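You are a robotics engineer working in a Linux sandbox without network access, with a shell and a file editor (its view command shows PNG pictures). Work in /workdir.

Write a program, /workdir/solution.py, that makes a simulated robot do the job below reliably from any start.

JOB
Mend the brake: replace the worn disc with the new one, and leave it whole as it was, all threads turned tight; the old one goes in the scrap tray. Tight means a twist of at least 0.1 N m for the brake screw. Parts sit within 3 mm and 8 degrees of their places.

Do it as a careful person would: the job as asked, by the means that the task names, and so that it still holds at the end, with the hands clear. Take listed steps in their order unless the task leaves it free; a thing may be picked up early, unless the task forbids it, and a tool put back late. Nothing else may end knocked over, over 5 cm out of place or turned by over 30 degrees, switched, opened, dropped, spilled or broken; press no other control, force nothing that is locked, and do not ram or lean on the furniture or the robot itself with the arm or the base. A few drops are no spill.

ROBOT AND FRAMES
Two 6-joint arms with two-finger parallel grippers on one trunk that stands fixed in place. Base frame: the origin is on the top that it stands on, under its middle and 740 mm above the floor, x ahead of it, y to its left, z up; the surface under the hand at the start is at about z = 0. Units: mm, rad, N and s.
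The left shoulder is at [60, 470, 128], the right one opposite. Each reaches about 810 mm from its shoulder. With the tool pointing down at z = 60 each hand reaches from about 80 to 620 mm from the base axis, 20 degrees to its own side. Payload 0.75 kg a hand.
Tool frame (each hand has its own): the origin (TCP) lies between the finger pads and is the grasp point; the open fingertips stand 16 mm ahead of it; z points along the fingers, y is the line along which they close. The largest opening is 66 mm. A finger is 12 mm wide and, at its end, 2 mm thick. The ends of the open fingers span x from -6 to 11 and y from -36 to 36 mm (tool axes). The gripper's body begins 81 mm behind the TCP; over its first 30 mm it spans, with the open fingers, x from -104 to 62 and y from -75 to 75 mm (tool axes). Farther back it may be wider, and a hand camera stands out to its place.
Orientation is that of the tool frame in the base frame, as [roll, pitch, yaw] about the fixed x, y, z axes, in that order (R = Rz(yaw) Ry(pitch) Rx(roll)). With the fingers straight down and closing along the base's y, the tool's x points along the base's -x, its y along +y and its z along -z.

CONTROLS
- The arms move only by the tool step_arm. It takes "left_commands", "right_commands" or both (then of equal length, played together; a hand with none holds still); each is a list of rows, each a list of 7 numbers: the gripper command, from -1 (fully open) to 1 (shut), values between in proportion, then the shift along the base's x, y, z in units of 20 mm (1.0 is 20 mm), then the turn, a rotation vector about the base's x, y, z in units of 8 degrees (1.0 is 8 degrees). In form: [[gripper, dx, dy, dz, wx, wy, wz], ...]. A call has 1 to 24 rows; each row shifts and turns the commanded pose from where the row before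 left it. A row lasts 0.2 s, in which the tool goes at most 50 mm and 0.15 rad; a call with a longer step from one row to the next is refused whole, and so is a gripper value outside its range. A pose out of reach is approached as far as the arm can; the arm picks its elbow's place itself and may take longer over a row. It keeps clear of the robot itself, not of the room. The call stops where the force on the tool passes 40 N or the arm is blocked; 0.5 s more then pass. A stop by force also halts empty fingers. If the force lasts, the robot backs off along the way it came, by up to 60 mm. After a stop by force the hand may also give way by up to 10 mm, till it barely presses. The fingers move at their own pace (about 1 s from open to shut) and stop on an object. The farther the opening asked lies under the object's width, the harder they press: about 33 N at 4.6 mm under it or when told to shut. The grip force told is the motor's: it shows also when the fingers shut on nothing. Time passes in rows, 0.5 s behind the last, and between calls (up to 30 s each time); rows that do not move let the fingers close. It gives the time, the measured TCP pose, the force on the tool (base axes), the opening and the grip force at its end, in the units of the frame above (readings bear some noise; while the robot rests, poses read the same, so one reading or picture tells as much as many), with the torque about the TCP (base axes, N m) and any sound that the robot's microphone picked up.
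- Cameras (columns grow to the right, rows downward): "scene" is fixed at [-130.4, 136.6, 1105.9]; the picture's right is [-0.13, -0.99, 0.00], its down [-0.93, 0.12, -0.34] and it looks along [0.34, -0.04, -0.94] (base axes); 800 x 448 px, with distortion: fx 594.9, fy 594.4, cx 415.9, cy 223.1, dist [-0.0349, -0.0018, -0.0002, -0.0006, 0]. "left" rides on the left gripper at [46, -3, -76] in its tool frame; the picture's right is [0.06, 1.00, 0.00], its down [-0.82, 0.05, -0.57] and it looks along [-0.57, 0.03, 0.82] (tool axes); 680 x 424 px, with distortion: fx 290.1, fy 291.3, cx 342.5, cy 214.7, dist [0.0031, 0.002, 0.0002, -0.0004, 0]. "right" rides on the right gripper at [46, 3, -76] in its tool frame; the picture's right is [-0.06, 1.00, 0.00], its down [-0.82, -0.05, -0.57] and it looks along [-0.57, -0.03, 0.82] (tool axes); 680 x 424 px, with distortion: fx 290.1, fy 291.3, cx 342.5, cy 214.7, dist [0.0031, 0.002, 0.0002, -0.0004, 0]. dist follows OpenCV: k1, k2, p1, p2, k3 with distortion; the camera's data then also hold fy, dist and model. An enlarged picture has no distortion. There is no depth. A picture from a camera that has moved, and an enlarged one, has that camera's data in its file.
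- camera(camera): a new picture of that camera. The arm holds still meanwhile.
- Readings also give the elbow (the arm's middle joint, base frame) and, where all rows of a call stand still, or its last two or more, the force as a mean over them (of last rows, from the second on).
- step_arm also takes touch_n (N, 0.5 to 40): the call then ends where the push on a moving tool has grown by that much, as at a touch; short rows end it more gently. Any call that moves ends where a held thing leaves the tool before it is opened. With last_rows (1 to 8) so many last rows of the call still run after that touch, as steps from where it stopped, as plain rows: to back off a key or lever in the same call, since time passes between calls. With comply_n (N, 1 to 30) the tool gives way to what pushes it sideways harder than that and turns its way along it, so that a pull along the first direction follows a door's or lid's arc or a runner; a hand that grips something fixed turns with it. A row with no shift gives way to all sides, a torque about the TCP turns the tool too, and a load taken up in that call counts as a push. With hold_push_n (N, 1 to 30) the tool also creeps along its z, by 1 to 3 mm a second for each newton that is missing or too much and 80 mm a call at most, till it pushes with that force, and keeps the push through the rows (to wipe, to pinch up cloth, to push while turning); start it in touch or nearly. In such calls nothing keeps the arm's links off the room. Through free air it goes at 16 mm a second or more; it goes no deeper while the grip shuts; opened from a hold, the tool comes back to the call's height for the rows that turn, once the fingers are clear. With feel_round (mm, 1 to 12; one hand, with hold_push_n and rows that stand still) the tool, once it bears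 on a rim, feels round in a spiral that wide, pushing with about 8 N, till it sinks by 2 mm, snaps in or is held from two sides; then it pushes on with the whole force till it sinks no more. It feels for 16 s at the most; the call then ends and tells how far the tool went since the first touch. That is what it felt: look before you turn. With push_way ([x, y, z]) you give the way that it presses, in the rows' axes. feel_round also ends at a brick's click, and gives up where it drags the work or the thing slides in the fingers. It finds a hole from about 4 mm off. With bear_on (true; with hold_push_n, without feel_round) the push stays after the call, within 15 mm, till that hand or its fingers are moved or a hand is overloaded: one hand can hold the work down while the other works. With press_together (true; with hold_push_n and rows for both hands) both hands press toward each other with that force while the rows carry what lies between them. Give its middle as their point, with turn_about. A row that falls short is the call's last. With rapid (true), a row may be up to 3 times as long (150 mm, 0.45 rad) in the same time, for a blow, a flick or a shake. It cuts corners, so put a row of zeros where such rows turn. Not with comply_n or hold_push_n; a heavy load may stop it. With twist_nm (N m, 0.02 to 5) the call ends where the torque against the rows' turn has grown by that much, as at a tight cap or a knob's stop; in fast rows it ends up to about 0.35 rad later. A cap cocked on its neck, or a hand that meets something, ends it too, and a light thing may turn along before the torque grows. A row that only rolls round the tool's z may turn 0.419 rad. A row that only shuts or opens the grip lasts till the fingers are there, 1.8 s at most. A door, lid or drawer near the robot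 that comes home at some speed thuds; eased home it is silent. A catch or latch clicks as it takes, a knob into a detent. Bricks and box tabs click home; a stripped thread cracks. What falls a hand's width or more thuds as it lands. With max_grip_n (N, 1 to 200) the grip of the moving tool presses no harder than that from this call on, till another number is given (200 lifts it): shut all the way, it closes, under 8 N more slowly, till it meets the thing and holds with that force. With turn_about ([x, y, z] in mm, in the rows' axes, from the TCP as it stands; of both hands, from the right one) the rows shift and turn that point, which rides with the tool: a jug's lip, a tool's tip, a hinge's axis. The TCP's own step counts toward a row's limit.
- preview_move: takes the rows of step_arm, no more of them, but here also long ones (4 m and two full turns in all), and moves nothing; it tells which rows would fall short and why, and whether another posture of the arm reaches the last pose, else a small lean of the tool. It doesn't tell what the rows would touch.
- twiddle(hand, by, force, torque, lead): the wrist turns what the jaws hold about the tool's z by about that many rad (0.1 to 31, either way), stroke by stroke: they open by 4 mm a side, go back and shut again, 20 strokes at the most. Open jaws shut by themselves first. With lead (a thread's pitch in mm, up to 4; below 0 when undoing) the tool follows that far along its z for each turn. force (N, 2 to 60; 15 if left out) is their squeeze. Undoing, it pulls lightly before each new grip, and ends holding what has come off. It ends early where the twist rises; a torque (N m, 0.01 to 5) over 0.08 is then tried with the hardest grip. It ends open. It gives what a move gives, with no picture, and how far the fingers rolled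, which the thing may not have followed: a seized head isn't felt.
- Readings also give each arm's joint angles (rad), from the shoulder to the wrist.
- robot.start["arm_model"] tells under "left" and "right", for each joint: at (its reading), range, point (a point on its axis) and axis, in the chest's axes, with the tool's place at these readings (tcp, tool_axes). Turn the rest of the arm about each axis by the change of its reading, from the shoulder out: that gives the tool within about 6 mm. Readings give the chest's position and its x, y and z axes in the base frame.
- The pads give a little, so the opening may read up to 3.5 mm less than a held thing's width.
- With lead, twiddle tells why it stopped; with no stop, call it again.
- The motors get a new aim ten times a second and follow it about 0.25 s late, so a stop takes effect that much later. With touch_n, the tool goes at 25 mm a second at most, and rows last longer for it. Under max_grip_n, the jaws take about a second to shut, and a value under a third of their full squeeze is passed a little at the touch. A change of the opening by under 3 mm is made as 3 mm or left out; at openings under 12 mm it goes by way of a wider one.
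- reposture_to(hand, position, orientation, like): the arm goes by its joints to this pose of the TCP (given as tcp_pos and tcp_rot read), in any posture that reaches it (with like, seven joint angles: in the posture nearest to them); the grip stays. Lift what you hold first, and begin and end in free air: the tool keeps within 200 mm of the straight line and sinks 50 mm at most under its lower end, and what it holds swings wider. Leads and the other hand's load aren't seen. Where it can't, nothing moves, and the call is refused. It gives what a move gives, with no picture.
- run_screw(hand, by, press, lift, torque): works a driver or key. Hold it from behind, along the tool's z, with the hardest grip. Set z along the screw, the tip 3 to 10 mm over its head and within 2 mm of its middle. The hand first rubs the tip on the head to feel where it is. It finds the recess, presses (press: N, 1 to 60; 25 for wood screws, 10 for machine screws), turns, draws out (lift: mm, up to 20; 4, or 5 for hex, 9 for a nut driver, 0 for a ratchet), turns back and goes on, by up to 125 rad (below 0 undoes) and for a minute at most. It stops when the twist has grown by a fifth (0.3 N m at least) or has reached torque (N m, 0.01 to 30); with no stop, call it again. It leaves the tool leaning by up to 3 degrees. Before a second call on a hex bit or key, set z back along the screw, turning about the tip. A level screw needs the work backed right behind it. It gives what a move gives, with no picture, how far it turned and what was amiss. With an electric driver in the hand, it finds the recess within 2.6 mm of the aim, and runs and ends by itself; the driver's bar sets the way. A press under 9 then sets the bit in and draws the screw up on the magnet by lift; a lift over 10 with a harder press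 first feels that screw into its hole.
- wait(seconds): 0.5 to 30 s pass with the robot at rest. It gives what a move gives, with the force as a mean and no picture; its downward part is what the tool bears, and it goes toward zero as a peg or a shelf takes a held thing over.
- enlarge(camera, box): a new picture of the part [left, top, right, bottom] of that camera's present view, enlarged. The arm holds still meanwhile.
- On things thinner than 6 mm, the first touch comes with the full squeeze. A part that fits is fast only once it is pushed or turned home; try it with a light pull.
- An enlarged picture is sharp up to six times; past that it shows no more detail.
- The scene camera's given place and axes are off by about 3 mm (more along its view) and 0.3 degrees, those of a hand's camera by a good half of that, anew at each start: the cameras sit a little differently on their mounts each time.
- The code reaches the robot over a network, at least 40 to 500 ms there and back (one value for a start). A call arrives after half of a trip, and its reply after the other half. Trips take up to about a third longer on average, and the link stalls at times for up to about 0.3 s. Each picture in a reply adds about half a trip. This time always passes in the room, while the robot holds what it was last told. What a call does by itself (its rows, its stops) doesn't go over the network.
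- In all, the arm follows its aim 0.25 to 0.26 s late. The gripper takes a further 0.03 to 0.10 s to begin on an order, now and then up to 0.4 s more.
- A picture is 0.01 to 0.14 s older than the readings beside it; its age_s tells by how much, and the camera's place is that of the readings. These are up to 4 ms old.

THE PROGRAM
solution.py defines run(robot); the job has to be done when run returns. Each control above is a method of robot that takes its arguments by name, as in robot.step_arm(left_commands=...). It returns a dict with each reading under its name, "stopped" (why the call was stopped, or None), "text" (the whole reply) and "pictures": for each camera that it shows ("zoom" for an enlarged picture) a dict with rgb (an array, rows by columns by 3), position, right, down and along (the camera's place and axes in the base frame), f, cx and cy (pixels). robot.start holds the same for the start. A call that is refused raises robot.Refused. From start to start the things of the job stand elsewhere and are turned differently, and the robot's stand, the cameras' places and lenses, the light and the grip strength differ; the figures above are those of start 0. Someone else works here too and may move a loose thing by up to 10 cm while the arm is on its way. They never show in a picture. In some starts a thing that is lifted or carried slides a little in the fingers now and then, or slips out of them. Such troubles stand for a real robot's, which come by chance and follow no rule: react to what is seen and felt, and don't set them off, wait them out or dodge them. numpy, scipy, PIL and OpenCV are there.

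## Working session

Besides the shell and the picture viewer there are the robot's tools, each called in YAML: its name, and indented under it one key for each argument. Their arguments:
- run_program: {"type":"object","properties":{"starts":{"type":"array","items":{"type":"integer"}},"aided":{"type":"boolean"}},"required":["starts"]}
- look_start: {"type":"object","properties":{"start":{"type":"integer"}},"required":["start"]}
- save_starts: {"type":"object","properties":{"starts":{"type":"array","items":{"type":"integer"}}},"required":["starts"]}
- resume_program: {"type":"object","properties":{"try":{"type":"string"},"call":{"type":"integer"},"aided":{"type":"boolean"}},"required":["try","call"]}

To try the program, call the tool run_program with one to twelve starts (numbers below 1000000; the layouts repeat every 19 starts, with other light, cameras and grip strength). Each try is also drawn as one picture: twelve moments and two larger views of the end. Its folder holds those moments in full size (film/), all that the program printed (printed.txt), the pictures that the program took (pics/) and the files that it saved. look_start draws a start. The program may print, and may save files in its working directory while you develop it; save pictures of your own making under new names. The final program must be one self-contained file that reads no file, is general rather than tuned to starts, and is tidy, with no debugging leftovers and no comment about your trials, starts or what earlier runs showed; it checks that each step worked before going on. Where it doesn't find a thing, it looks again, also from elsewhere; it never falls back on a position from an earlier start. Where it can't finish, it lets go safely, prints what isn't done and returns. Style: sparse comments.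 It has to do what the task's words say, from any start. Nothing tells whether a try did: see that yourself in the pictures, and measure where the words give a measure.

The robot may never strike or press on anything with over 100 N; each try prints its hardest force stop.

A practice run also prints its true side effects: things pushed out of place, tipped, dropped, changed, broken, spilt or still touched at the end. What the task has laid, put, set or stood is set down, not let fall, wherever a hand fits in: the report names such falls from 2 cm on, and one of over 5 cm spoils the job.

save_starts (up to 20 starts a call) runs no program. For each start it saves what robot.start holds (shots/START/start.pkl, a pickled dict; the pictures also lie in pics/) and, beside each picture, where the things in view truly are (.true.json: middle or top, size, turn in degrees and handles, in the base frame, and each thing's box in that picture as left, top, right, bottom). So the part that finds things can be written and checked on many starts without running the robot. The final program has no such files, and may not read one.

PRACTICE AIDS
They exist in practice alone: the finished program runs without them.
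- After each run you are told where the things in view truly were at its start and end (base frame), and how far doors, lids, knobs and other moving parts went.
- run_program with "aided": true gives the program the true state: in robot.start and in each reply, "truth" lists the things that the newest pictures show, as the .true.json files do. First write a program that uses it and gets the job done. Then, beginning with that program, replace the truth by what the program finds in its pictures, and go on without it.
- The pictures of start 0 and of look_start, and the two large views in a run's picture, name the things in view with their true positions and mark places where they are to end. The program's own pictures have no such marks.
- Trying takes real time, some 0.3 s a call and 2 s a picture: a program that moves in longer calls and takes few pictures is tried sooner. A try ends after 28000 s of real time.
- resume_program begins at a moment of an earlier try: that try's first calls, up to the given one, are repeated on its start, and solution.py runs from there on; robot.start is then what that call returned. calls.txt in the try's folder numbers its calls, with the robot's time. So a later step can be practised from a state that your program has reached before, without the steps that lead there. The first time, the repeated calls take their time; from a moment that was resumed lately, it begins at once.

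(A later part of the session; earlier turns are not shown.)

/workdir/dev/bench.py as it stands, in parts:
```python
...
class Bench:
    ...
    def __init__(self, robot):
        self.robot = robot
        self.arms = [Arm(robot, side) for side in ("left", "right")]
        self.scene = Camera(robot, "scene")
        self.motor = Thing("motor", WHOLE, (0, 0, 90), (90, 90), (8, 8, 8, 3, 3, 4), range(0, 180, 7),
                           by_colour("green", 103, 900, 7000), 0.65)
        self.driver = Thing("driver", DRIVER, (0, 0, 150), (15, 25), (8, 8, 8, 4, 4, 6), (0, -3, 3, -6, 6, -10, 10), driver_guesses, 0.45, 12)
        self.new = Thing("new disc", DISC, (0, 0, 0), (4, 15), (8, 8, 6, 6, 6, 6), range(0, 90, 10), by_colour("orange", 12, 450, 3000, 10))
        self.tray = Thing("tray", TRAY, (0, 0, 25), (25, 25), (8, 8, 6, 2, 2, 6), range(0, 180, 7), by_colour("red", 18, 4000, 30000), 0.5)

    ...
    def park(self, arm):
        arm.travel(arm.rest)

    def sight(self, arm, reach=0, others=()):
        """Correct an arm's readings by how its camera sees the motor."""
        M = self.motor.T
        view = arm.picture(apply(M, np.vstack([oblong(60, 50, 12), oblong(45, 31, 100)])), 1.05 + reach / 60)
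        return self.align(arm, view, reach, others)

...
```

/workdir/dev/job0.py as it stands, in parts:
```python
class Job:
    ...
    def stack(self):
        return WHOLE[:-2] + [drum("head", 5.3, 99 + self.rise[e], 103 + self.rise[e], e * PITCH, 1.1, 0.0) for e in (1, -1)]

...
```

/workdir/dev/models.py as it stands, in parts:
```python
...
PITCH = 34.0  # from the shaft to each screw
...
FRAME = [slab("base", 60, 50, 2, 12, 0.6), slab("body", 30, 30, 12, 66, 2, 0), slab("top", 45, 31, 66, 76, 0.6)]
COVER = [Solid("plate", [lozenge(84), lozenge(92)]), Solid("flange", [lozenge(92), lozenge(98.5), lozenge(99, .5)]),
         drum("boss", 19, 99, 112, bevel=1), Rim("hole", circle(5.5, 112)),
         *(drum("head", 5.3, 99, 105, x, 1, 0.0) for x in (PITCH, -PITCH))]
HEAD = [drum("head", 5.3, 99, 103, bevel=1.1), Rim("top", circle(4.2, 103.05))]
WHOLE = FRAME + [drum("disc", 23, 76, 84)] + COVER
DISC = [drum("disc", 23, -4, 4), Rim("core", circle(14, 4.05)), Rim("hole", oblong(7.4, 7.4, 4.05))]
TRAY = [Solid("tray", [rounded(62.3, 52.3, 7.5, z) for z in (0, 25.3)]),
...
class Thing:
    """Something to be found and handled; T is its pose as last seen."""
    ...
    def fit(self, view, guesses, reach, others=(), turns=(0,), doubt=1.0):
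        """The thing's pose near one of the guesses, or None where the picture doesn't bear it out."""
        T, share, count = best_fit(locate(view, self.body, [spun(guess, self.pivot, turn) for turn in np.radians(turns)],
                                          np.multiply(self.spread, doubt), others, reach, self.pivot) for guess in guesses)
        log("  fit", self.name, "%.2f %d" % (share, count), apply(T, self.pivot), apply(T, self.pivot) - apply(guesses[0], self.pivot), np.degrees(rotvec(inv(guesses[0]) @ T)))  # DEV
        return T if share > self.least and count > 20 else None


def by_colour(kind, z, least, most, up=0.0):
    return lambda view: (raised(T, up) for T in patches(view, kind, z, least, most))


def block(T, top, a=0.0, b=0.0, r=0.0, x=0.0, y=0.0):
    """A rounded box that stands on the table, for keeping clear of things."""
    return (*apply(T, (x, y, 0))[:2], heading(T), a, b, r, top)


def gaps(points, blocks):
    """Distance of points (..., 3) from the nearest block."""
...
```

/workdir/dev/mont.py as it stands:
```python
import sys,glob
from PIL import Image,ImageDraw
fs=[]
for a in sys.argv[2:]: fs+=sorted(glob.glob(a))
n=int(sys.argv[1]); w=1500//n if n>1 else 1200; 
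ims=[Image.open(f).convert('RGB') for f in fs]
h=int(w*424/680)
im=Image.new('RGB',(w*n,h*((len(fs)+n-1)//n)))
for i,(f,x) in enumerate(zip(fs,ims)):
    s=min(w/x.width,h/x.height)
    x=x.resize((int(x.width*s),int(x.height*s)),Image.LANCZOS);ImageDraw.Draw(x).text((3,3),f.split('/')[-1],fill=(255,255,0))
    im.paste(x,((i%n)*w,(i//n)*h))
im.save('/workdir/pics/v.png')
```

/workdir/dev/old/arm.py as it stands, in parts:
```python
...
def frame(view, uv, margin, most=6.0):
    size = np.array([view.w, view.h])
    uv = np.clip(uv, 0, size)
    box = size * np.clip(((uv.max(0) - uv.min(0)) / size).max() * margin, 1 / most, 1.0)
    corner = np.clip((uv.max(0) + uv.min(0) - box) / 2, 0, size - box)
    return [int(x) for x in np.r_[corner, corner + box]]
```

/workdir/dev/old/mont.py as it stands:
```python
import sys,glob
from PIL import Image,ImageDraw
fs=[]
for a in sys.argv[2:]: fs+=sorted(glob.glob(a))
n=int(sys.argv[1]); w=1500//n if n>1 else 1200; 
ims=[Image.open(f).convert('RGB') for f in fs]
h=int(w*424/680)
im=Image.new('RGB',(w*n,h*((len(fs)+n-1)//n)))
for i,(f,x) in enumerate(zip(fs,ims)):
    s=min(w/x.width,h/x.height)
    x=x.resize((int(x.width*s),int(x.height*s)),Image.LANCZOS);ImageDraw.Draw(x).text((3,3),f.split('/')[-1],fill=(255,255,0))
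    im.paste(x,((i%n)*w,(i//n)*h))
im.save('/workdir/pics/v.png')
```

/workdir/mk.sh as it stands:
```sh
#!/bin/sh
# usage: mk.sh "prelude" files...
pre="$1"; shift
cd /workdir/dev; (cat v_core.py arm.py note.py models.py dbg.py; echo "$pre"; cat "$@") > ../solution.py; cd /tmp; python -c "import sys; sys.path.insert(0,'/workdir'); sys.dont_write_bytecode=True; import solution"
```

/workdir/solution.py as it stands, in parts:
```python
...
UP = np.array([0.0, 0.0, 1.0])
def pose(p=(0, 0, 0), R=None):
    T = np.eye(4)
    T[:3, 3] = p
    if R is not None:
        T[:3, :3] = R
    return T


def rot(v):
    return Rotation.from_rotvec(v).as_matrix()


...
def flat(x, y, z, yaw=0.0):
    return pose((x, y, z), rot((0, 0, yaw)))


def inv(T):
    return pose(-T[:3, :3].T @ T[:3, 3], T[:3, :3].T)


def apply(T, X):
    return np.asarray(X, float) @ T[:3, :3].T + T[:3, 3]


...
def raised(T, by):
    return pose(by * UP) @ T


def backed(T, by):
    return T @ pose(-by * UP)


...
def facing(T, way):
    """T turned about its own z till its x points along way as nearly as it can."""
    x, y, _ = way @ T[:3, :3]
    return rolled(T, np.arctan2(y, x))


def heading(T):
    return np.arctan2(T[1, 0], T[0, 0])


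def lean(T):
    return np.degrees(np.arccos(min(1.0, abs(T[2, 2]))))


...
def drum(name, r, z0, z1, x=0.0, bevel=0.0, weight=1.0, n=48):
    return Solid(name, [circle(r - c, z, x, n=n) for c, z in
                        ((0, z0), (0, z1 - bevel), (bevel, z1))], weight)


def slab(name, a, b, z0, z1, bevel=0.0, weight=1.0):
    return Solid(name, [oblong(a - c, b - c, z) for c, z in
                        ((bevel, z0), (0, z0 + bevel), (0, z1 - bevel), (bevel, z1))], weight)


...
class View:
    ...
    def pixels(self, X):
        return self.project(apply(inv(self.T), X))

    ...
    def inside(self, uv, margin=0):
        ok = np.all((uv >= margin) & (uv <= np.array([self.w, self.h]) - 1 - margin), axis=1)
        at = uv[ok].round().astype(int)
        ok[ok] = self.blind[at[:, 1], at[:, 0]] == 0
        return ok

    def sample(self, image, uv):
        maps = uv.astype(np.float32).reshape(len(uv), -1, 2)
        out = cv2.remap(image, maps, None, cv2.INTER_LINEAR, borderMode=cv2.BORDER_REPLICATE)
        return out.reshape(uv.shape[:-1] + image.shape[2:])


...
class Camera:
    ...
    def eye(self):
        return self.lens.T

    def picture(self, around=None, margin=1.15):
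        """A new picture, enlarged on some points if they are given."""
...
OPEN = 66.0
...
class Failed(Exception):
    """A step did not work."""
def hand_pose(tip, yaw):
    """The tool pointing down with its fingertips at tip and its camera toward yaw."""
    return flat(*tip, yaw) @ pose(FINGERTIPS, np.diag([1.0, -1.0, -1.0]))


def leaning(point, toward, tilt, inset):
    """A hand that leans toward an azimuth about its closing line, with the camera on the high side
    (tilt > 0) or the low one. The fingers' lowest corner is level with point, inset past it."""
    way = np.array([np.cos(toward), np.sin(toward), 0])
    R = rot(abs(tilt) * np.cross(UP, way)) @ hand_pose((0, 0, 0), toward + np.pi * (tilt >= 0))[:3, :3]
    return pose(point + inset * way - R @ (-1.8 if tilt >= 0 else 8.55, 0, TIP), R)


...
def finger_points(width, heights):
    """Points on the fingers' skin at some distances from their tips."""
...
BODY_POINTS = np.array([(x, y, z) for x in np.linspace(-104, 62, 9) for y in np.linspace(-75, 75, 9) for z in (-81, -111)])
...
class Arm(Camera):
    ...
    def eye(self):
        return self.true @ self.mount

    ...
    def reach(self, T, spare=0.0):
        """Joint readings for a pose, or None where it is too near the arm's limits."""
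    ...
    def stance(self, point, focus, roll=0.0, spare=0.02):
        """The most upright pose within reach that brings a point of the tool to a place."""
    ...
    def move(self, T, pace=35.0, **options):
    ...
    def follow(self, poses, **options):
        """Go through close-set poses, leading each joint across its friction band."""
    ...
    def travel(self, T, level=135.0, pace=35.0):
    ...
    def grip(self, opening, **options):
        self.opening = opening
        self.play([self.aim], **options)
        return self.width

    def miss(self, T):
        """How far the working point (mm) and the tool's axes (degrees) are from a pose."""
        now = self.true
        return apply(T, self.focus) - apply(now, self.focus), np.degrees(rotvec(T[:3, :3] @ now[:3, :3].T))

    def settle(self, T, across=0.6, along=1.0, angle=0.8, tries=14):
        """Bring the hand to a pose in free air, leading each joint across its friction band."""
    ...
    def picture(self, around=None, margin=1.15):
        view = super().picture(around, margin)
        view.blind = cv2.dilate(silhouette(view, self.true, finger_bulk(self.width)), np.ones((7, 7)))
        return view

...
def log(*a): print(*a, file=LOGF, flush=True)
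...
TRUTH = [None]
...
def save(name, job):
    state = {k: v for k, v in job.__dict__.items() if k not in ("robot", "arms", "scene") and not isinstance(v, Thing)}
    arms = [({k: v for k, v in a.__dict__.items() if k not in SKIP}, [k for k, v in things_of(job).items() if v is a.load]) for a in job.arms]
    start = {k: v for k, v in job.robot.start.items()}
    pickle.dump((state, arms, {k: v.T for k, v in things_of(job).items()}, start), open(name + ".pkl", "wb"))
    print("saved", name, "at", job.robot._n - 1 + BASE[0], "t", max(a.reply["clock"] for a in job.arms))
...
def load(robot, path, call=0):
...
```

View /workdir/pics/v.png

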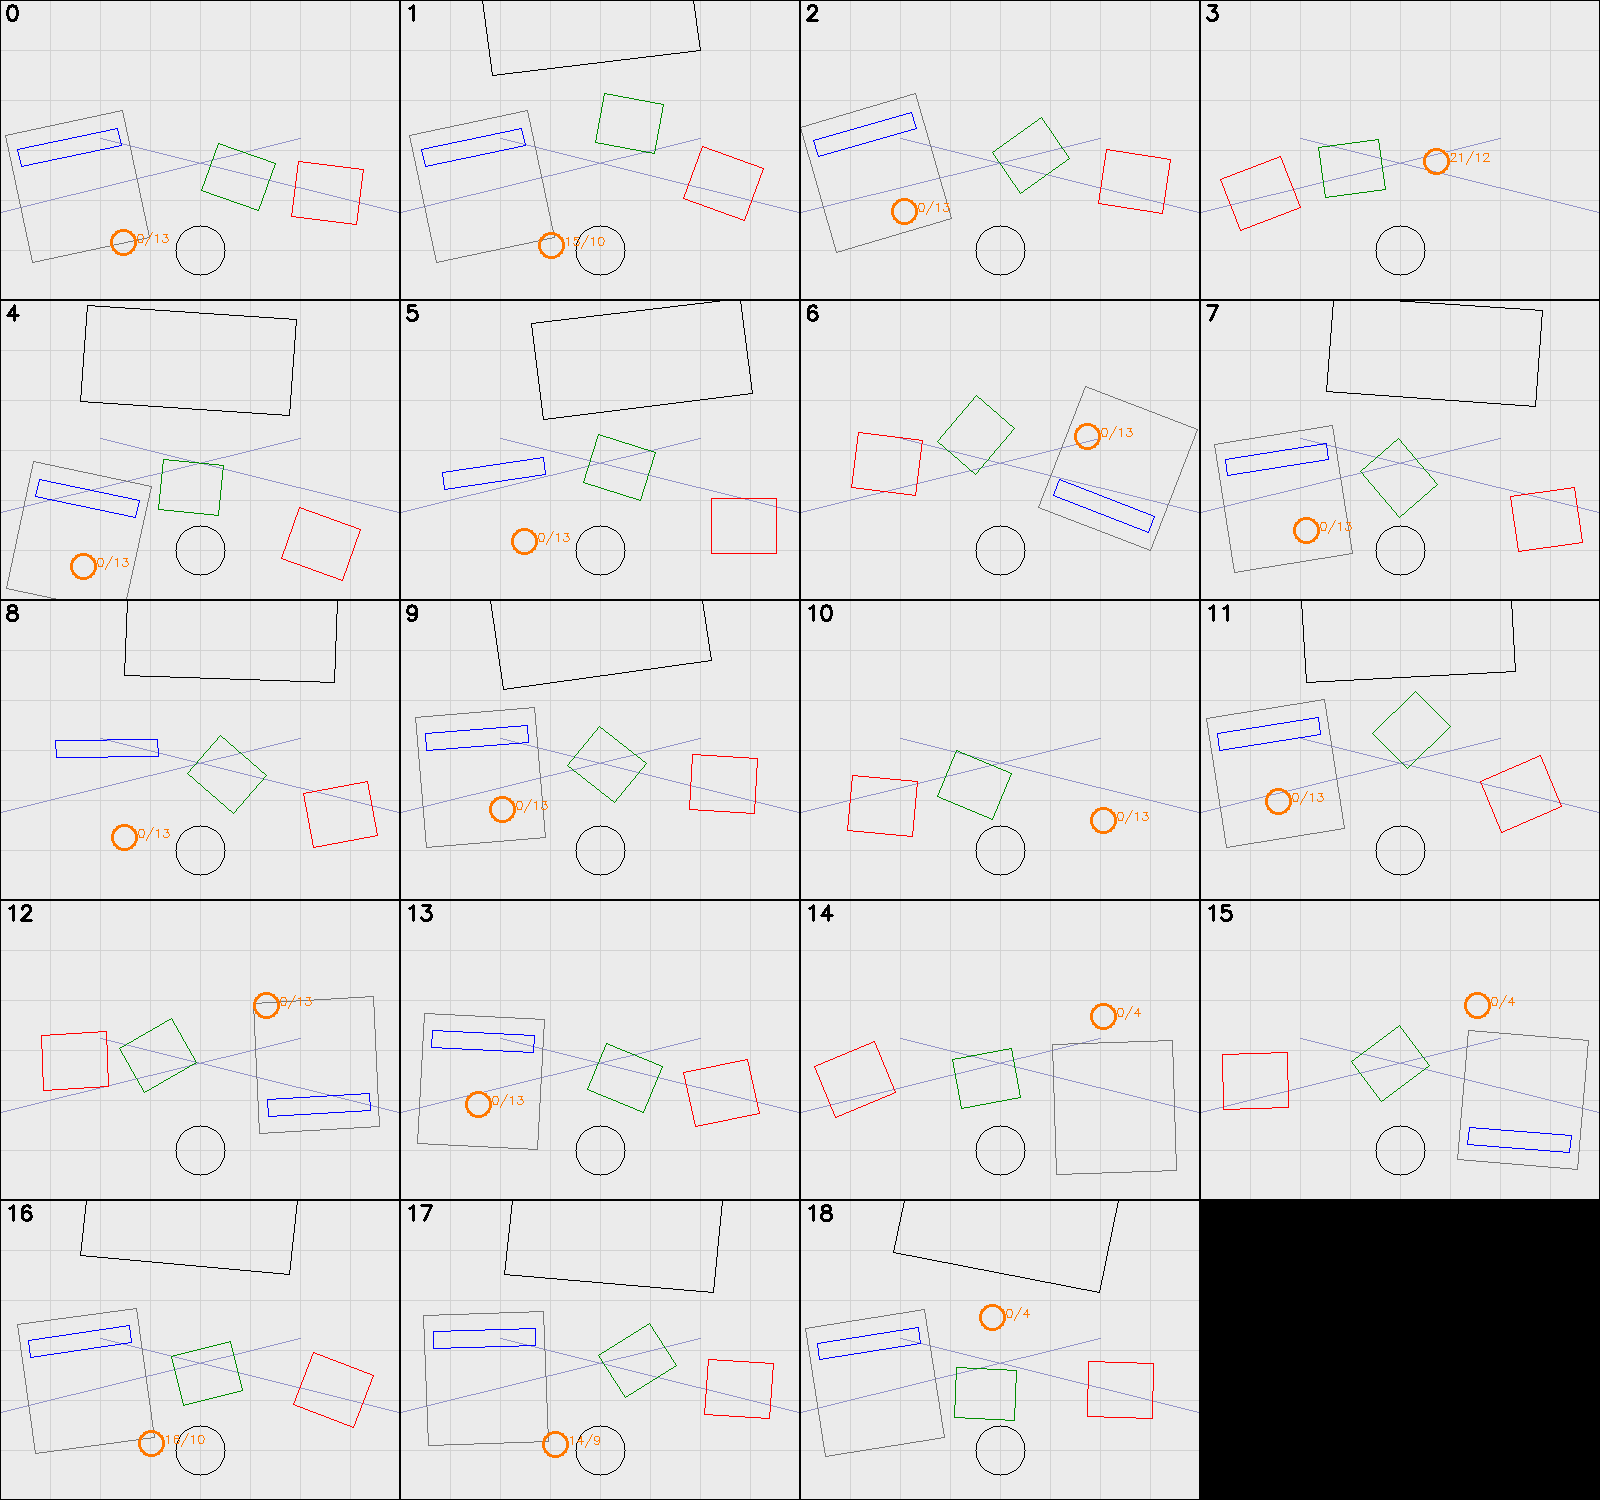

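```bash
cd /workdir
python - <<'E'
import re
p='/workdir/dev/models.py'; s=open(p).read()
s=s.replace('''WHOLE = FRAME + [drum("disc", 23, 76, 84)] + COVER
''','''STUDS = [drum("shaft", 4, 84, 104, bevel=0.5), *(drum("post", 5, 76, 92, x, 0.3) for x in (PITCH, -PITCH))]
HUB, LINING = [slab("hub", 7, 7, 76, 84)], [drum("disc", 23, 76, 84)]
WHOLE = FRAME + LINING + COVER
''')
s=s.replace('''def by_colour(''','''class Part(Thing):
    """A flat part, gripped across its middle; foot is the height of its underside in its own frame."""

    def __init__(self, name, body, foot, span, ways, sides, turns, guesses):
        super().__init__(name, body, (0, 0, foot + 4), (4, 15), (8, 8, 6, 6, 6, 6), turns, guesses, 0.6, span - 10)
        self.foot, self.span, self.seated = foot, span, False
        self.grips = []
        for toward, awkward in ways:
            for tilt in range(-44, 37, 4):
                H = leaning((foot + 1.5) * UP, np.radians(toward), np.radians(tilt), 5.2 - abs(tilt) / 12)
                for side in sides:
                    axis = pose((foot + 1.5) * UP) @ flat(0, 0, 0, np.radians(toward))
                    swung = axis @ pose(R=rot((np.radians(side), 0, 0))) @ inv(axis) @ H
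                    self.grips.append((awkward + (tilt / 28) ** 2 - min(tilt, 0) / 30 + (side / 5) ** 2, raised(swung, 0.25 * abs(side))))
        self.grips.sort(key=lambda grip: grip[0])


def by_colour(''')
open(p,'w').write(s)
p='/workdir/dev/bench.py'; s=open(p).read()
s=s.replace('''        self.new = Thing("new disc", DISC, (0, 0, 0), (4, 15), (8, 8, 6, 6, 6, 6), range(0, 90, 10), by_colour("orange", 12, 450, 3000, 10))
''','''        self.worn, self.new = (Part(name, DISC, -4, 46, [(a, 0) for a in range(0, 360, 10)], [0], range(0, 90, 10),
                                    by_colour("orange", 12, 450, 3000, 10)) for name in ("worn disc", "new disc"))
        self.cover = Part("cover", COVER, 84, 50, [(a + b, (a / 25) ** 2) for a in range(-28, 29, 7) for b in (0, 180)], [0, -4, 4],
                          range(0, 180, 7), by_colour("green", 25, 900, 7000, -84))
        self.worn.seated = self.cover.seated = True
''')
open(p,'w').write(s)
E
cat > dev/parts.py <<'E'


# ---------------------------------------------------------------- the parts

PLAY = 12.0  # how much wider than a part the fingers open


class Fitting(Screwing):
    def seats(self, part):
        M = self.motor.T
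        return [M] if part is self.cover else [M @ flat(0, 0, 80, k * np.pi / 2) for k in range(4)]

    def seat(self, part, seated):
        part.seated = seated
        disc = LINING if self.worn.seated or self.new.seated else HUB
        self.motor.body = FRAME + disc + (COVER if self.cover.seated else STUDS)

    def blocks(self, moving):
        M, S, D = self.motor.T, self.tray.T, self.driver.T
        found = [block(M, 0, 900, 900), block(np.eye(4), 75, r=52), block(np.eye(4), 600, r=32),
                 block(M, 12, 60, 50), block(M, 76, 45, 31), block(M, 112, r=5),
                 *(block(M, 92, r=5, x=x) for x in (PITCH, -PITCH)),
                 *(block(S, 30, 2, 55, x=x) for x in (63, -63)), *(block(S, 30, 65, 2, y=y) for y in (53, -53)),
                 block(facing(D, UP) @ pose((0, 0, 102), np.c_[UP, (0, -1, 0), (1, 0, 0)]), 40, 88, r=16)]
        for part in (self.cover, self.worn, self.new):
            if part is not moving:
                T = self.seats(part)[0] if part.seated else part.T
                found.append(block(T, apply(T, part.corners)[:, 2].max(), 19 * (part is self.cover), r=part.span / 2))
        return found

    def strain(self, arm, T, part, blocks):
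        """How hard it is for a hand to stand at T and over it: for its reach, and for the room around it."""
        spare = next((s for s in (0.08, 0.05, 0.025) if all(arm.reach(raised(T, z), s) is not None for z in (0, 40))), None)
        if spare is None:
            return np.inf
        fingers = gaps(apply(raised(T, 6), finger_points(part.span + PLAY, (0, 5, 10, 16, 24, 34, 46))), blocks).min()
        body = apply(T, BODY_POINTS)
        room = min(2.5 * fingers, gaps(body, blocks).min(), body[:, 2].min() - 9)
        return np.inf if room < 4 else (0.08 - spare) * 22 + max(0, 14 - room) / 7 + max(0, body[:, 0].max() - 290) / 40

    def plan(self, part, goals, arms):
        """The easiest way to bring a part to one of the goals: its cost, the arm, the grip and the goal."""
        blocks, best = self.blocks(part), (np.inf, None, None, None)
        for awkward, H in part.grips:
            for arm in arms:
                cost = awkward + self.strain(arm, part.T @ H, part, blocks) if awkward < best[0] else np.inf
                for G in goals:
                    if cost < best[0]:
                        best = min(best, (cost + self.strain(arm, G @ H, part, blocks), arm, H, G), key=lambda way: way[0])
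        log("plan", part.name, "%.2f" % best[0], *((best[1].side, "lean %.0f" % lean(best[2]), "cam", (part.T @ best[2])[:3, 0], apply(best[3], part.pivot)) if best[1] else ()))  # DEV
        return best

    def clearings(self, arm, part):
        """Poses for a part on bare ground within an arm's easy reach, the best places first."""
        side, blocks = np.sign(arm.rest[1, 3]), self.blocks(part)[1:]
        arm.travel(hand_pose((215, side * 200, 230), 0), 200)
        view = arm.picture()
        X = np.stack(np.meshgrid(np.arange(60, 340, 2.0), side * np.arange(-40, 440, 2.0), 4.0, indexing="ij"), -1)[:, :, 0]
        uv = view.pixels(X.reshape(-1, 3))
        tone = view.sample(view.tone, uv.reshape(*X.shape[:2], 2))
        edge = np.hypot(*(cv2.Sobel(tone, cv2.CV_32F, k, 1 - k) / 8 for k in (0, 1))).max(2)
        cv2.imwrite("edge%d.png" % len(LOG), np.hstack([tone[..., ::-1], np.dstack([edge * 25] * 3)]))  # DEV
        bare = (edge < 4) & view.inside(uv).reshape(edge.shape) & (gaps(X, blocks) > 5)
        room = 2 * cv2.distanceTransform(np.pad(bare, 1).astype(np.uint8), cv2.DIST_L2, 5)[1:-1, 1:-1]
        spare = room - part.corners[:, 0].max() - 4
        out = X[..., 0] + 0.24 * side * X[..., 1] - 215
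        cost = np.where(spare > 0, np.abs(out) / 40 - np.minimum(spare, 16) / 8 + np.linalg.norm(X - part.middle, axis=2) / 300, np.inf)
        while np.isfinite(cost.min()):
            at = X[np.unravel_index(cost.argmin(), cost.shape)]
            cost[np.linalg.norm(X - at, axis=2) < 30] = np.inf
            yield [flat(*at[:2], 4 - part.foot, heading(part.T) + a) for a in np.radians(sorted(range(-180, 180, 20), key=abs))]

    def see_part(self, arm, part, reach):
        """Bring a hand and a part into one frame: by the motor if the part sits on it."""
        if part.seated:
            if not (self.sight(arm, reach) or self.sight(arm, reach + 25)):
                raise Failed("the motor is not where it was")
            return
        view = arm.picture(apply(part.T, part.corners), 1.2 + reach / 20)
        T = part.fit(view, [part.T], reach, turns=(0, -10, 10) if reach > 15 else (0,), doubt=1.0 if reach > 15 else 0.4)
        if T is None:
            raise Failed(f"the {part.name} is not where it was")
        part.T = T

    def see_load(self, arm, view=None):
        part, guess = arm.load, arm.true @ arm.hold
        view = view or arm.picture(apply(guess, part.corners), 1.3)
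        T = part.fit(view, [guess], 0, doubt=0.4)
        if T is None:
            T = part.fit(view, [guess @ pose(R=rot(a * inv(arm.hold)[:3, 1])) for a in (0, -0.2, 0.2)], 8, turns=(0, -10, 10))
        if T is None:
            raise Failed(f"the {part.name} is not seen in the hand")
        arm.hold = inv(arm.true) @ T
        arm.focus = apply(arm.hold, part.foot * UP)
        return T

    def take(self, arm, part, H):
        arm.opening, arm.focus = OPEN, apply(inv(H), part.pivot)
        arm.travel(backed(part.T @ H, 60))
        self.see_part(arm, part, 25)
        arm.opening = part.span + PLAY
        arm.move(raised(part.T @ H, 22), 20)
        self.see_part(arm, part, 6)
        T = part.T @ H
        arm.settle(raised(T, 20), 1.0, 2.5, 1.5, 6)
        arm.follow([raised(T, z) for z in (15, 10, 5, 1)])
        arm.settle(T, 1.2, 1.0, 2.0, 4)
        log("take", part.name, *arm.miss(T), arm.force, arm.reply["clock"])  # DEV
        if np.linalg.norm(arm.miss(T)[0]) > 4.5 or abs(arm.grip(0) - part.span) > 5:
            raise Failed(f"the {part.name} was missed")
        log("   gripped", arm.width, *arm.miss(T), arm.force)  # DEV
        arm.load, arm.hold = part, inv(arm.true) @ part.T
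        start = arm.true
        arm.follow([raised(start, z) for z in (3, 6, 9, 13, 18, 24, 32, 40)])
        self.seat(part, False)
        self.see_load(arm)

    def let_go(self, arm):
        part, arm.load = arm.load, None
        part.T = arm.true @ arm.hold
        arm.grip(part.span + PLAY)
        start = arm.true
        arm.follow([raised(start, z) for z in (5, 12, 22, 40)])

    def set_down(self, arm, G):
        """Lower the load till the ground bears it."""
        T = G @ inv(arm.hold)
        arm.travel(raised(T, 22))
        for _ in range(6):
            height = -arm.miss(T)[0][2]
            arm.follow([raised(T, height - z) for z in np.arange(3, 25 if height > 12 else 8, 3)], touch_n=9)
            log("   down", arm.miss(T)[0], arm.force, arm.stopped)  # DEV
            if height + arm.miss(T)[0][2] < 1.5 and height < 16:
                return self.let_go(arm)
        raise Failed(f"the {arm.load.name} was not set down")

    def put_aside(self, part, arm):
        for goals, _ in zip(self.clearings(arm, part), range(6)):
            cost, _, H, G = self.plan(part, goals, [arm])
            if np.isfinite(cost):
                self.take(arm, part, H)
                self.set_down(arm, G)
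                return self.see_part(arm, part, 10)
        raise Failed(f"there is no room for the {part.name}")
E
cat > dev/x24.py <<'E'


class Job(Fitting):
    pass


def shots(arm, around):
    arm.picture(); arm.picture(around, 1.2)


def run(robot):
    job = load(robot, "051_start9/returned", 255)
    M = job.motor.T
    job.cover.T, job.worn.T = M, job.seats(job.worn)[0]
    _, arm, H, _ = job.plan(job.cover, [M], job.arms)
    job.put_aside(job.cover, arm)
    log([t for t in TRUTH[0]["truth"] if t["name"] in ("pressure plate", "green magnet housing", "brake screw")])
    for roll in (0, 1.5):
        arm.travel(arm.stance(job.motor.middle + 22 * UP, np.array([0, 0, 40]), roll, 0.06))
        job.sight(arm, 20)
    save("opened", job)
    goals = [job.tray.T @ flat(0, 0, 8, a) for a in np.radians(range(0, 360, 20))]
    _, other, H, G = job.plan(job.worn, goals, job.arms)
    if other is not arm: job.park(arm)
    arm = other
    job.take(arm, job.worn, H)
    job.set_down(arm, G)
    for roll in (0, 1.5):
        arm.travel(arm.stance(job.motor.middle + 22 * UP, np.array([0, 0, 30]), roll, 0.06))
        job.sight(arm, 20)
    job.park(arm)
    save("scrapped", job)
E
./mk.sh "" bench.py screws.py parts.py x24.py
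cat > dev/t30.py <<'E'
import sys, pickle, time, os; os.chdir('/tmp'); sys.path.insert(0,'/workdir'); sys.dont_write_bytecode=True
import solution as S
from solution import *
S.log=print
L=pickle.load(open('/workdir/dev/layouts.pkl','rb'))
class R: pass
for k in sorted(L):
    r=R(); r.start=pickle.load(open(f'/workdir/shots/{k}/start.pkl','rb'))
    if k==0: job=Job(r)
    g=lambda n,z=0: flat(*L[k][n]['centre'][:2],z,np.radians(L[k][n]['yaw']))
    M=job.motor.T=g('joint motor'); job.tray.T=g('scrap tray'); job.new.T=g('new disc',L[k]['new disc']['centre'][2])
    job.driver.T=(g('cross screwdriver',24) if 'cross screwdriver' in L[k] else flat(-200,0,24))@pose((102,0,0),np.c_[UP,(0,1,0),(-1,0,0)])
    job.cover.T,job.worn.T=M,job.seats(job.worn)[0]
    job.worn.seated=job.cover.seated=True
    print('--',k); t=time.time()
    job.plan(job.cover,[M],job.arms)
    job.cover.seated=False; job.cover.T=flat(-300,0,-84)
    job.plan(job.worn,[job.tray.T@flat(0,0,8,a) for a in np.radians(range(0,360,20))],job.arms)
    job.worn.seated=False; job.worn.T=job.tray.T
    job.plan(job.new,job.seats(job.new),job.arms)
    job.plan(job.new,[job.new.T],job.arms)
    print('   %.1fs'%(time.time()-t))
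E
python dev/t30.py
```

```text
-- 0
plan cover 1.73 left lean 36 cam [-0.35 -0.73  0.59] [146. -77.  88.]
plan worn disc 0.33 right lean 16 cam [-0.5   0.82  0.28] [ 114. -255.    8.]
plan new disc 2.86 left lean 36 cam [-0.73 -0.35  0.59] [146. -77.  80.]
plan new disc 3.94 left lean 44 cam [ 0.72  0.08 -0.69] [ 15. 154.  13.]
   0.2s
-- 1
plan cover 2.13 right lean 0 cam [0.05 1.   0.  ] [253. -59.  88.]
plan worn disc 0.95 right lean 0 cam [0. 1. 0.] [ 133. -247.    8.]
plan new disc inf
plan new disc inf
   0.6s
-- 2
plan cover 0.15 right lean 4 cam [ 0.57 -0.82 -0.07] [189. -62.  88.]
plan worn disc 0.02 right lean 4 cam [-0.09  0.99  0.07] [ 137. -269.    8.]
plan new disc 1.23 left lean 24 cam [-0.7  -0.59  0.41] [189. -62.  80.]
plan new disc 0.51 left lean 20 cam [-0.94  0.    0.34] [ 77. 192.  13.]
   0.1s
-- 3
plan cover 0.50 left lean 12 cam [-0.1  -0.97  0.21] [163.  96.  88.]
plan worn disc 0.08 left lean 8 cam [-0.37 -0.92  0.14] [113. 279.   8.]
plan new disc 1.33 left lean 20 cam [ 0.86  0.37 -0.34] [163.  96.  80.]
plan new disc 0.08 right lean 8 cam [-0.22  0.96  0.14] [177. -72.  12.]
   0.3s
-- 4
plan cover 2.01 left lean 32 cam [-0.37 -0.76  0.53] [125.  18.  88.]
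plan worn disc 1.65 right lean 36 cam [-0.46  0.66  0.59] [  12. -242.    8.]
plan new disc inf
plan new disc inf
   0.2s
-- 5
plan cover 1.00 left lean 28 cam [-0.27 -0.84  0.47] [165. -39.  88.]
plan worn disc 0.51 right lean 20 cam [-0.2   0.92  0.34] [  48. -288.    8.]
plan new disc 4.46 left lean 44 cam [ 0.7   0.15 -0.69] [165. -39.  80.]
plan new disc 3.94 left lean 44 cam [ 0.7   0.15 -0.69] [ 17. 151.  13.]
   0.2s
-- 6
plan cover 0.93 left lean 12 cam [ 0.81 -0.55  0.21] [230.  48.  88.]
plan worn disc 0.00 left lean 0 cam [ 1.   -0.02  0.  ] [172. 226.   8.]
plan new disc 0.80 right lean 16 cam [0.81 0.52 0.28] [230.  48.  80.]
plan new disc 0.00 right lean 0 cam [1.   0.05 0.  ] [ 227. -175.   13.]
   0.3s
-- 7
plan cover 0.92 left lean 20 cam [-0.64 -0.69  0.34] [144.   2.  88.]
plan worn disc 0.51 right lean 20 cam [-0.94  0.    0.34] [  61. -293.    8.]
plan new disc 2.37 left lean 32 cam [ 0.83  0.16 -0.53] [144.   2.  80.]
plan new disc 2.37 left lean 32 cam [ 0.83  0.16 -0.53] [ 39. 188.  13.]
   0.2s
-- 8
plan cover 1.49 left lean 24 cam [-0.6  -0.69  0.41] [151. -54.  88.]
plan worn disc 0.33 right lean 16 cam [-0.96  0.02  0.28] [  71. -281.    8.]
plan new disc 3.47 left lean 40 cam [ 0.76  0.12 -0.64] [151. -54.  80.]
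plan new disc 3.37 left lean 40 cam [ 0.76  0.12 -0.64] [ 25. 151.  13.]
   0.2s
-- 9
plan cover 0.86 left lean 16 cam [ 0.6   0.75 -0.28] [171. -14.  88.]
plan worn disc 0.51 right lean 20 cam [-0.18  0.92  0.34] [ 132. -247.    8.]
plan new disc 0.51 left lean 20 cam [-0.92  0.18  0.34] [171. -14.  80.]
plan new disc 0.51 left lean 20 cam [-0.92  0.18  0.34] [ 82. 196.  13.]
   0.1s
-- 10
plan cover 0.81 left lean 24 cam [-0.44 -0.8   0.41] [130.  51.  88.]
plan worn disc 0.51 left lean 20 cam [-0.89 -0.29  0.34] [ 88. 235.   8.]
plan new disc 2.79 right lean 28 cam [-0.64  0.61  0.47] [130.  51.  80.]
plan new disc 0.73 right lean 24 cam [-0.76  0.51  0.41] [  60. -206.   13.]
   0.1s
-- 11
plan cover 1.74 right lean 8 cam [ 0.78 -0.61  0.14] [240. -23.  88.]
plan worn disc 0.12 right lean 8 cam [0.99 0.09 0.14] [ 112. -242.    8.]
plan new disc 0.88 left lean 12 cam [-0.85 -0.49  0.21] [240. -23.  80.]
plan new disc 0.18 left lean 12 cam [-0.92  0.33  0.21] [ 97. 243.  13.]
   0.5s
-- 12
plan cover 0.08 left lean 0 cam [ 0.6 -0.8  0. ] [189.  84.  88.]
plan worn disc 0.00 left lean 0 cam [ 0.64 -0.77  0.  ] [178. 250.   8.]
plan new disc 2.00 right lean 24 cam [ 0.89 -0.19  0.41] [189.  84.  80.]
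plan new disc 1.42 right lean 32 cam [ 0.85 -0.03  0.53] [ 290. -132.   13.]
   0.5s
-- 13
plan cover 1.38 left lean 32 cam [-0.41 -0.74  0.53] [144. -50.  88.]
plan worn disc 0.51 right lean 20 cam [-0.44  0.83  0.34] [ 114. -243.    8.]
plan new disc 1.17 left lean 24 cam [-0.77  0.5   0.41] [144. -50.  80.]
plan new disc 0.18 left lean 12 cam [-0.95  0.22  0.21] [ 92. 244.  13.]
   0.1s
-- 14
plan cover 1.62 right lean 32 cam [-0.34  0.77  0.53] [143.  27.  88.]
plan worn disc 0.58 left lean 20 cam [-0.6  -0.72  0.34] [141. 290.   8.]
plan new disc 1.56 right lean 24 cam [ 0.85 -0.33  0.41] [143.  27.  80.]
plan new disc 0.57 right lean 20 cam [ 0.94 -0.02  0.34] [ 267. -206.    4.]
   0.4s
-- 15
plan cover 0.86 right lean 16 cam [ 0.58 -0.77 -0.28] [173.  19.  88.]
plan worn disc 0.51 left lean 20 cam [-0.21 -0.92  0.34] [138. 289.   8.]
plan new disc 2.04 right lean 12 cam [0.98 0.05 0.21] [173.  19.  80.]
plan new disc 1.48 right lean 32 cam [0.85 0.04 0.53] [ 290. -154.    4.]
   0.5s
-- 16
plan cover 0.81 right lean 24 cam [-0.33  0.85  0.41] [153. -14.  88.]
plan worn disc 0.64 right lean 16 cam [-0.67  0.69  0.28] [ 120. -267.    8.]
plan new disc 6.21 left lean 44 cam [ 0.67  0.26 -0.69] [153. -14.  80.]
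plan new disc 8.47 left lean 44 cam [ 0.67  0.26 -0.69] [14. 98. 10.]
   0.1s
-- 17
plan cover 0.33 right lean 4 cam [-0.31  0.95  0.07] [179. -75.  88.]
plan worn disc 0.07 right lean 4 cam [-0.37  0.92  0.07] [ 122. -278.    8.]
plan new disc inf
plan new disc inf
   0.1s
-- 18
plan cover 2.91 left lean 36 cam [-0.4  -0.7   0.59] [112.  29.  88.]
plan worn disc 1.65 right lean 36 cam [-0.5   0.64  0.59] [ 120. -241.    8.]
plan new disc 3.22 left lean 24 cam [ 0.08 -0.91  0.41] [112.  29.  80.]
plan new disc 1.68 left lean 4 cam [ 0.99 -0.09  0.07] [265.  15.   4.]
   0.8s
```

```bash
cd /workdir && sed -i 's/range(-44, 37, 4)/range(-52, 37, 4)/' dev/models.py && sed -i 's/for s in (0.08, 0.05, 0.025) if/for s in (0.06, 0.04, 0.02) if/; s/(0.08 - spare) \* 22/(0.06 - spare) * 25/' dev/parts.py && ./mk.sh "" bench.py screws.py parts.py x24.py && python dev/t30.py | grep -A4 -- "-- \(1\|4\|17\|9\|0\)$"
```

```text
-- 0
plan cover 1.38 left lean 32 cam [-0.37 -0.76  0.53] [146. -77.  88.]
plan worn disc 0.18 right lean 12 cam [-0.5   0.84  0.21] [ 114. -255.    8.]
plan new disc 2.65 left lean 36 cam [-0.73 -0.35  0.59] [146. -77.  80.]
plan new disc 3.65 left lean 36 cam [-0.8  -0.08  0.59] [ 15. 154.  13.]
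--
-- 1
plan cover 2.13 right lean 0 cam [0.05 1.   0.  ] [253. -59.  88.]
plan worn disc 0.95 right lean 0 cam [0. 1. 0.] [ 133. -247.    8.]
plan new disc 6.49 left lean 48 cam [ 0.53  0.4  -0.74] [253. -59.  80.]
plan new disc 5.18 left lean 52 cam [ 0.59  0.18 -0.79] [ 9. 98. 10.]
--
-- 4
plan cover 1.71 left lean 28 cam [-0.39 -0.79  0.47] [125.  18.  88.]
plan worn disc 1.31 right lean 32 cam [-0.49  0.69  0.53] [  12. -242.    8.]
plan new disc inf
plan new disc inf
--
-- 9
plan cover 0.66 left lean 12 cam [ 0.7   0.68 -0.21] [171. -14.  88.]
plan worn disc 0.23 right lean 8 cam [-0.99 -0.02  0.14] [ 132. -247.    8.]
plan new disc 0.51 left lean 20 cam [-0.92  0.18  0.34] [171. -14.  80.]
plan new disc 0.33 left lean 16 cam [-0.95 -0.15  0.28] [ 82. 196.  13.]
--
-- 17
plan cover 0.15 right lean 4 cam [ 0.53 -0.85 -0.07] [179. -75.  88.]
plan worn disc 0.00 right lean 0 cam [-0.37  0.93  0.  ] [ 122. -278.    8.]
plan new disc 5.44 left lean 48 cam [ 0.62  0.26 -0.74] [179. -75.  80.]
plan new disc 5.18 left lean 52 cam [ 0.57  0.24 -0.79] [12. 89.  9.]
```

resume_program:
  try: "051_start9"
  call: 255
  aided: true

```text
start 9: the program crashed; ended at 463 s after 4 calls; force stops 0; side effects: none; picture: runs/052_start9/film.png
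truly, at the start (base frame, mm): joint motor middle [171.0, -14.0, 52.0], turned -129.0 degrees; new disc middle [82.0, 196.0, 13.0], turned 149.0 degrees; pressure plate middle [171.0, -14.0, 88.0], turned -129.0 degrees; green magnet housing middle [171.0, -14.0, 102.0], turned -129.0 degrees; brake screw middle [192.0, 13.0, 96.0], turned -129.0 degrees; brake screw middle [149.0, -40.0, 96.0], turned -129.0 degrees; worn disc middle [171.0, -14.0, 80.0], turned -129.0 degrees; scrap tray top [132.0, -247.0, 4.0], turned -94.0 degrees; brake leaflet middle [446.0, -2.0, 133.0], turned -82.0 degrees; scrap tray middle [132.0, -247.0, 15.0], turned -94.0 degrees; cross screwdriver middle [224.0, 246.0, 24.0], turned -85.0 degrees; repair board middle [145.0, 239.0, 9.0], turned -85.0 degrees
truly, at the end (base frame, mm): joint motor middle [171.0, -14.0, 52.0], turned -129.0 degrees; new disc middle [82.0, 196.0, 13.0], turned 149.0 degrees; pressure plate middle [171.0, -14.0, 88.0], turned -129.0 degrees; green magnet housing middle [171.0, -14.0, 102.0], turned -129.0 degrees; brake screw middle [192.0, 12.0, 100.0], turned 128.0 degrees; brake screw middle [149.0, -40.0, 100.0], turned 147.0 degrees; worn disc middle [171.0, -14.0, 80.0], turned -129.0 degrees; scrap tray top [132.0, -247.0, 4.0], turned -94.0 degrees; cross screwdriver middle [225.0, 244.0, 24.0], turned -85.0 degrees; repair board middle [145.0, 239.0, 9.0], turned -85.0 degrees; brake leaflet middle [446.0, -2.0, 133.0], turned -82.0 degrees; scrap tray middle [132.0, -247.0, 15.0], turned -94.0 degrees
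[ WARN:0@897.522] global loadsave.cpp:1063 imwrite_ Unsupported depth image for selected encoder is fallbacked to CV_8U.
Traceback (most recent call last):
  File "solution.py", line 1404, in run
    job.put_aside(job.cover, arm)
    ~~~~~~~~~~~~~^^^^^^^^^^^^^^^^
  File "solution.py", line 1388, in put_aside
    raise Failed(f"there is no room for the {part.name}")
<run_path>.Failed: there is no room for the cover
```

```bash
cd /workdir; ls runs/052_start9 runs/052_start9/pics | tail -12; python dev/mont.py 2 runs/052_start9/edge*.png $(ls runs/052_start9/pics/*left.png | tail -1)
```

```text
calls.txt
edge3.png
film
film.png
log.txt
pics
printed.txt
solution.py

runs/052_start9/pics:
300_left.json
300_left.png
```

View /workdir/pics/v.png

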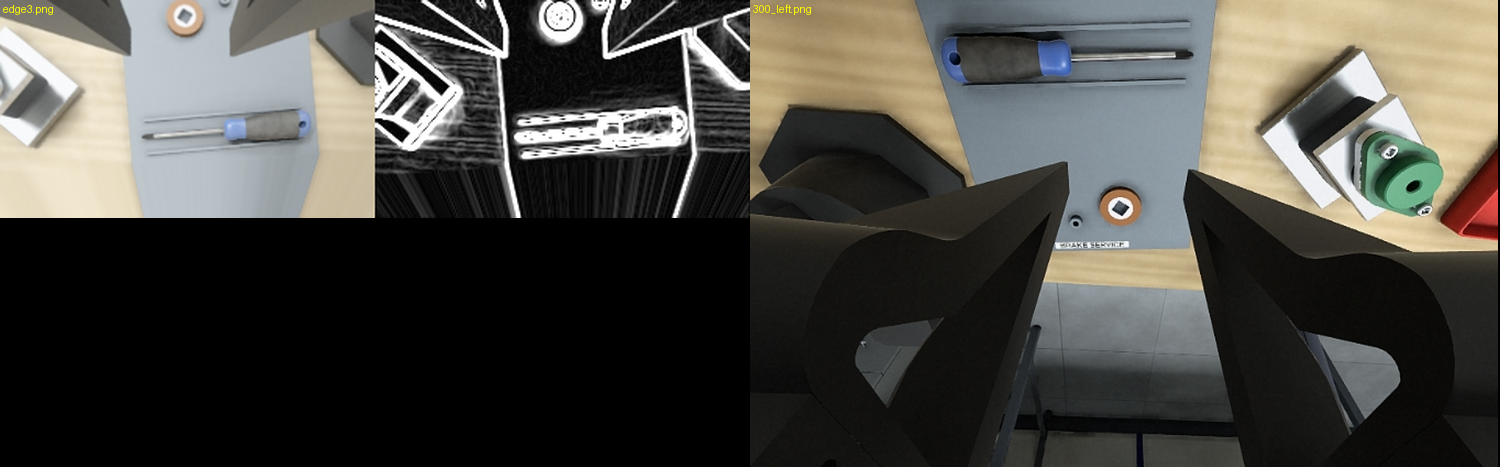

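```bash
cd /workdir && python - <<'E'
p='/workdir/dev/parts.py'; s=open(p).read()
a=s.index('    def clearings('); b=s.index('    def see_part(')
s=s[:a]+'''    def clearings(self, arm, part):
        """Poses for a part on bare ground within an arm's easy reach, the best places first."""
        side, blocks = np.sign(arm.rest[1, 3]), self.blocks(part)[1:]
        arm.travel(hand_pose((260, side * 210, 340), 0), 200)
        view = arm.picture()
        X = np.stack(np.meshgrid(np.arange(60, 340, 2.0), side * np.arange(-40, 440, 2.0), 4.0, indexing="ij"), -1)[:, :, 0]
        uv = view.pixels(X.reshape(-1, 3))
        tone = view.sample(view.tone, uv.reshape(*X.shape[:2], 2))
        edge = np.hypot(*(cv2.Sobel(tone, cv2.CV_32F, k, 1 - k) / 8 for k in (0, 1))).max(2)
        bare = (edge < 4) & view.inside(uv).reshape(edge.shape) & (gaps(X, blocks) > 5)
        room = 2 * cv2.distanceTransform(np.pad(bare, 1).astype(np.uint8), cv2.DIST_L2, 5)[1:-1, 1:-1]
        cv2.imwrite("edge%d.png" % len(LOG), np.hstack([tone[..., ::-1], np.dstack([edge * 25] * 3), np.dstack([room * 4] * 3)]).clip(0, 255).astype(np.uint8))  # DEV
        spare, out = room - part.span / 2 - 8, X[..., 0] + 0.24 * side * X[..., 1] - 215
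        cost = np.where(spare > 0, np.abs(out) / 40 - np.minimum(spare, 20) / 8 + np.linalg.norm(X - part.middle, axis=2) / 300, np.inf)
        while np.isfinite(cost.min()):
            at = X[np.unravel_index(cost.argmin(), cost.shape)]
            cost[np.linalg.norm(X - at, axis=2) < 30] = np.inf
            poses = [flat(*at[:2], 4 - part.foot, heading(part.T) + a) for a in np.radians(sorted(range(-180, 180, 15), key=abs))]
            ends = [(apply(T, [(x, 0, 0) for x in part.corners[:2, 0]]) - X[0, 0]) / (2, 2 * side, 1) for T in poses]
            yield [T for T, at in zip(poses, ends) if view.sample(room, at[:, 1::-1]).min() > 8]

'''+s[b:]
open(p,'w').write(s)
E
./mk.sh "" bench.py screws.py parts.py x24.py
```

```text
(no output)
```

resume_program:
  try: "051_start9"
  call: 255
  aided: true

```text
start 9: the program ran to its end; ended at 563 s after 61 calls; force stops 0; side effects: none; picture: runs/053_start9/film.png
truly, at the start (base frame, mm): joint motor middle [171.0, -14.0, 52.0], turned -129.0 degrees; new disc middle [82.0, 196.0, 13.0], turned 149.0 degrees; pressure plate middle [171.0, -14.0, 88.0], turned -129.0 degrees; green magnet housing middle [171.0, -14.0, 102.0], turned -129.0 degrees; brake screw middle [192.0, 13.0, 96.0], turned -129.0 degrees; brake screw middle [149.0, -40.0, 96.0], turned -129.0 degrees; worn disc middle [171.0, -14.0, 80.0], turned -129.0 degrees; scrap tray top [132.0, -247.0, 4.0], turned -94.0 degrees; brake leaflet middle [446.0, -2.0, 133.0], turned -82.0 degrees; scrap tray middle [132.0, -247.0, 15.0], turned -94.0 degrees; cross screwdriver middle [224.0, 246.0, 24.0], turned -85.0 degrees; repair board middle [145.0, 239.0, 9.0], turned -85.0 degrees
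truly, at the end (base frame, mm): joint motor middle [171.0, -14.0, 52.0], turned -129.0 degrees; new disc middle [82.0, 196.0, 13.0], turned 149.0 degrees; pressure plate middle [153.0, 230.0, 13.0], turned -129.0 degrees; green magnet housing middle [153.0, 230.0, 27.0], turned -130.0 degrees; brake screw middle [175.0, 256.0, 21.0], turned 128.0 degrees; brake screw middle [131.0, 204.0, 21.0], turned 147.0 degrees; worn disc middle [130.0, -241.0, 8.0], turned -94.0 degrees; scrap tray top [129.0, -242.0, 4.0], turned -93.0 degrees; cross screwdriver middle [225.0, 244.0, 24.0], turned -85.0 degrees; scrap tray middle [129.0, -242.0, 15.0], turned -93.0 degrees; repair board middle [145.0, 239.0, 9.0], turned -85.0 degrees; red hose plug middle [147.0, 692.0, 16.0], turned 0.0 degrees; green hose plug middle [106.0, 692.0, 16.0], turned 0.0 degrees
   !! 490.4 stopped in row 9 (left hand): the force on the tool changed by as much as was asked; the commanded pose now lies on the row's line, as far along as the tool got []
saved opened at 285 t 505.7
   !! 543.0 stopped in row 3 (right hand): the force on the tool changed by as much as was asked; the commanded pose now lies on the row's line, as far along as the tool got []
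saved scrapped at 316 t 563.1
```

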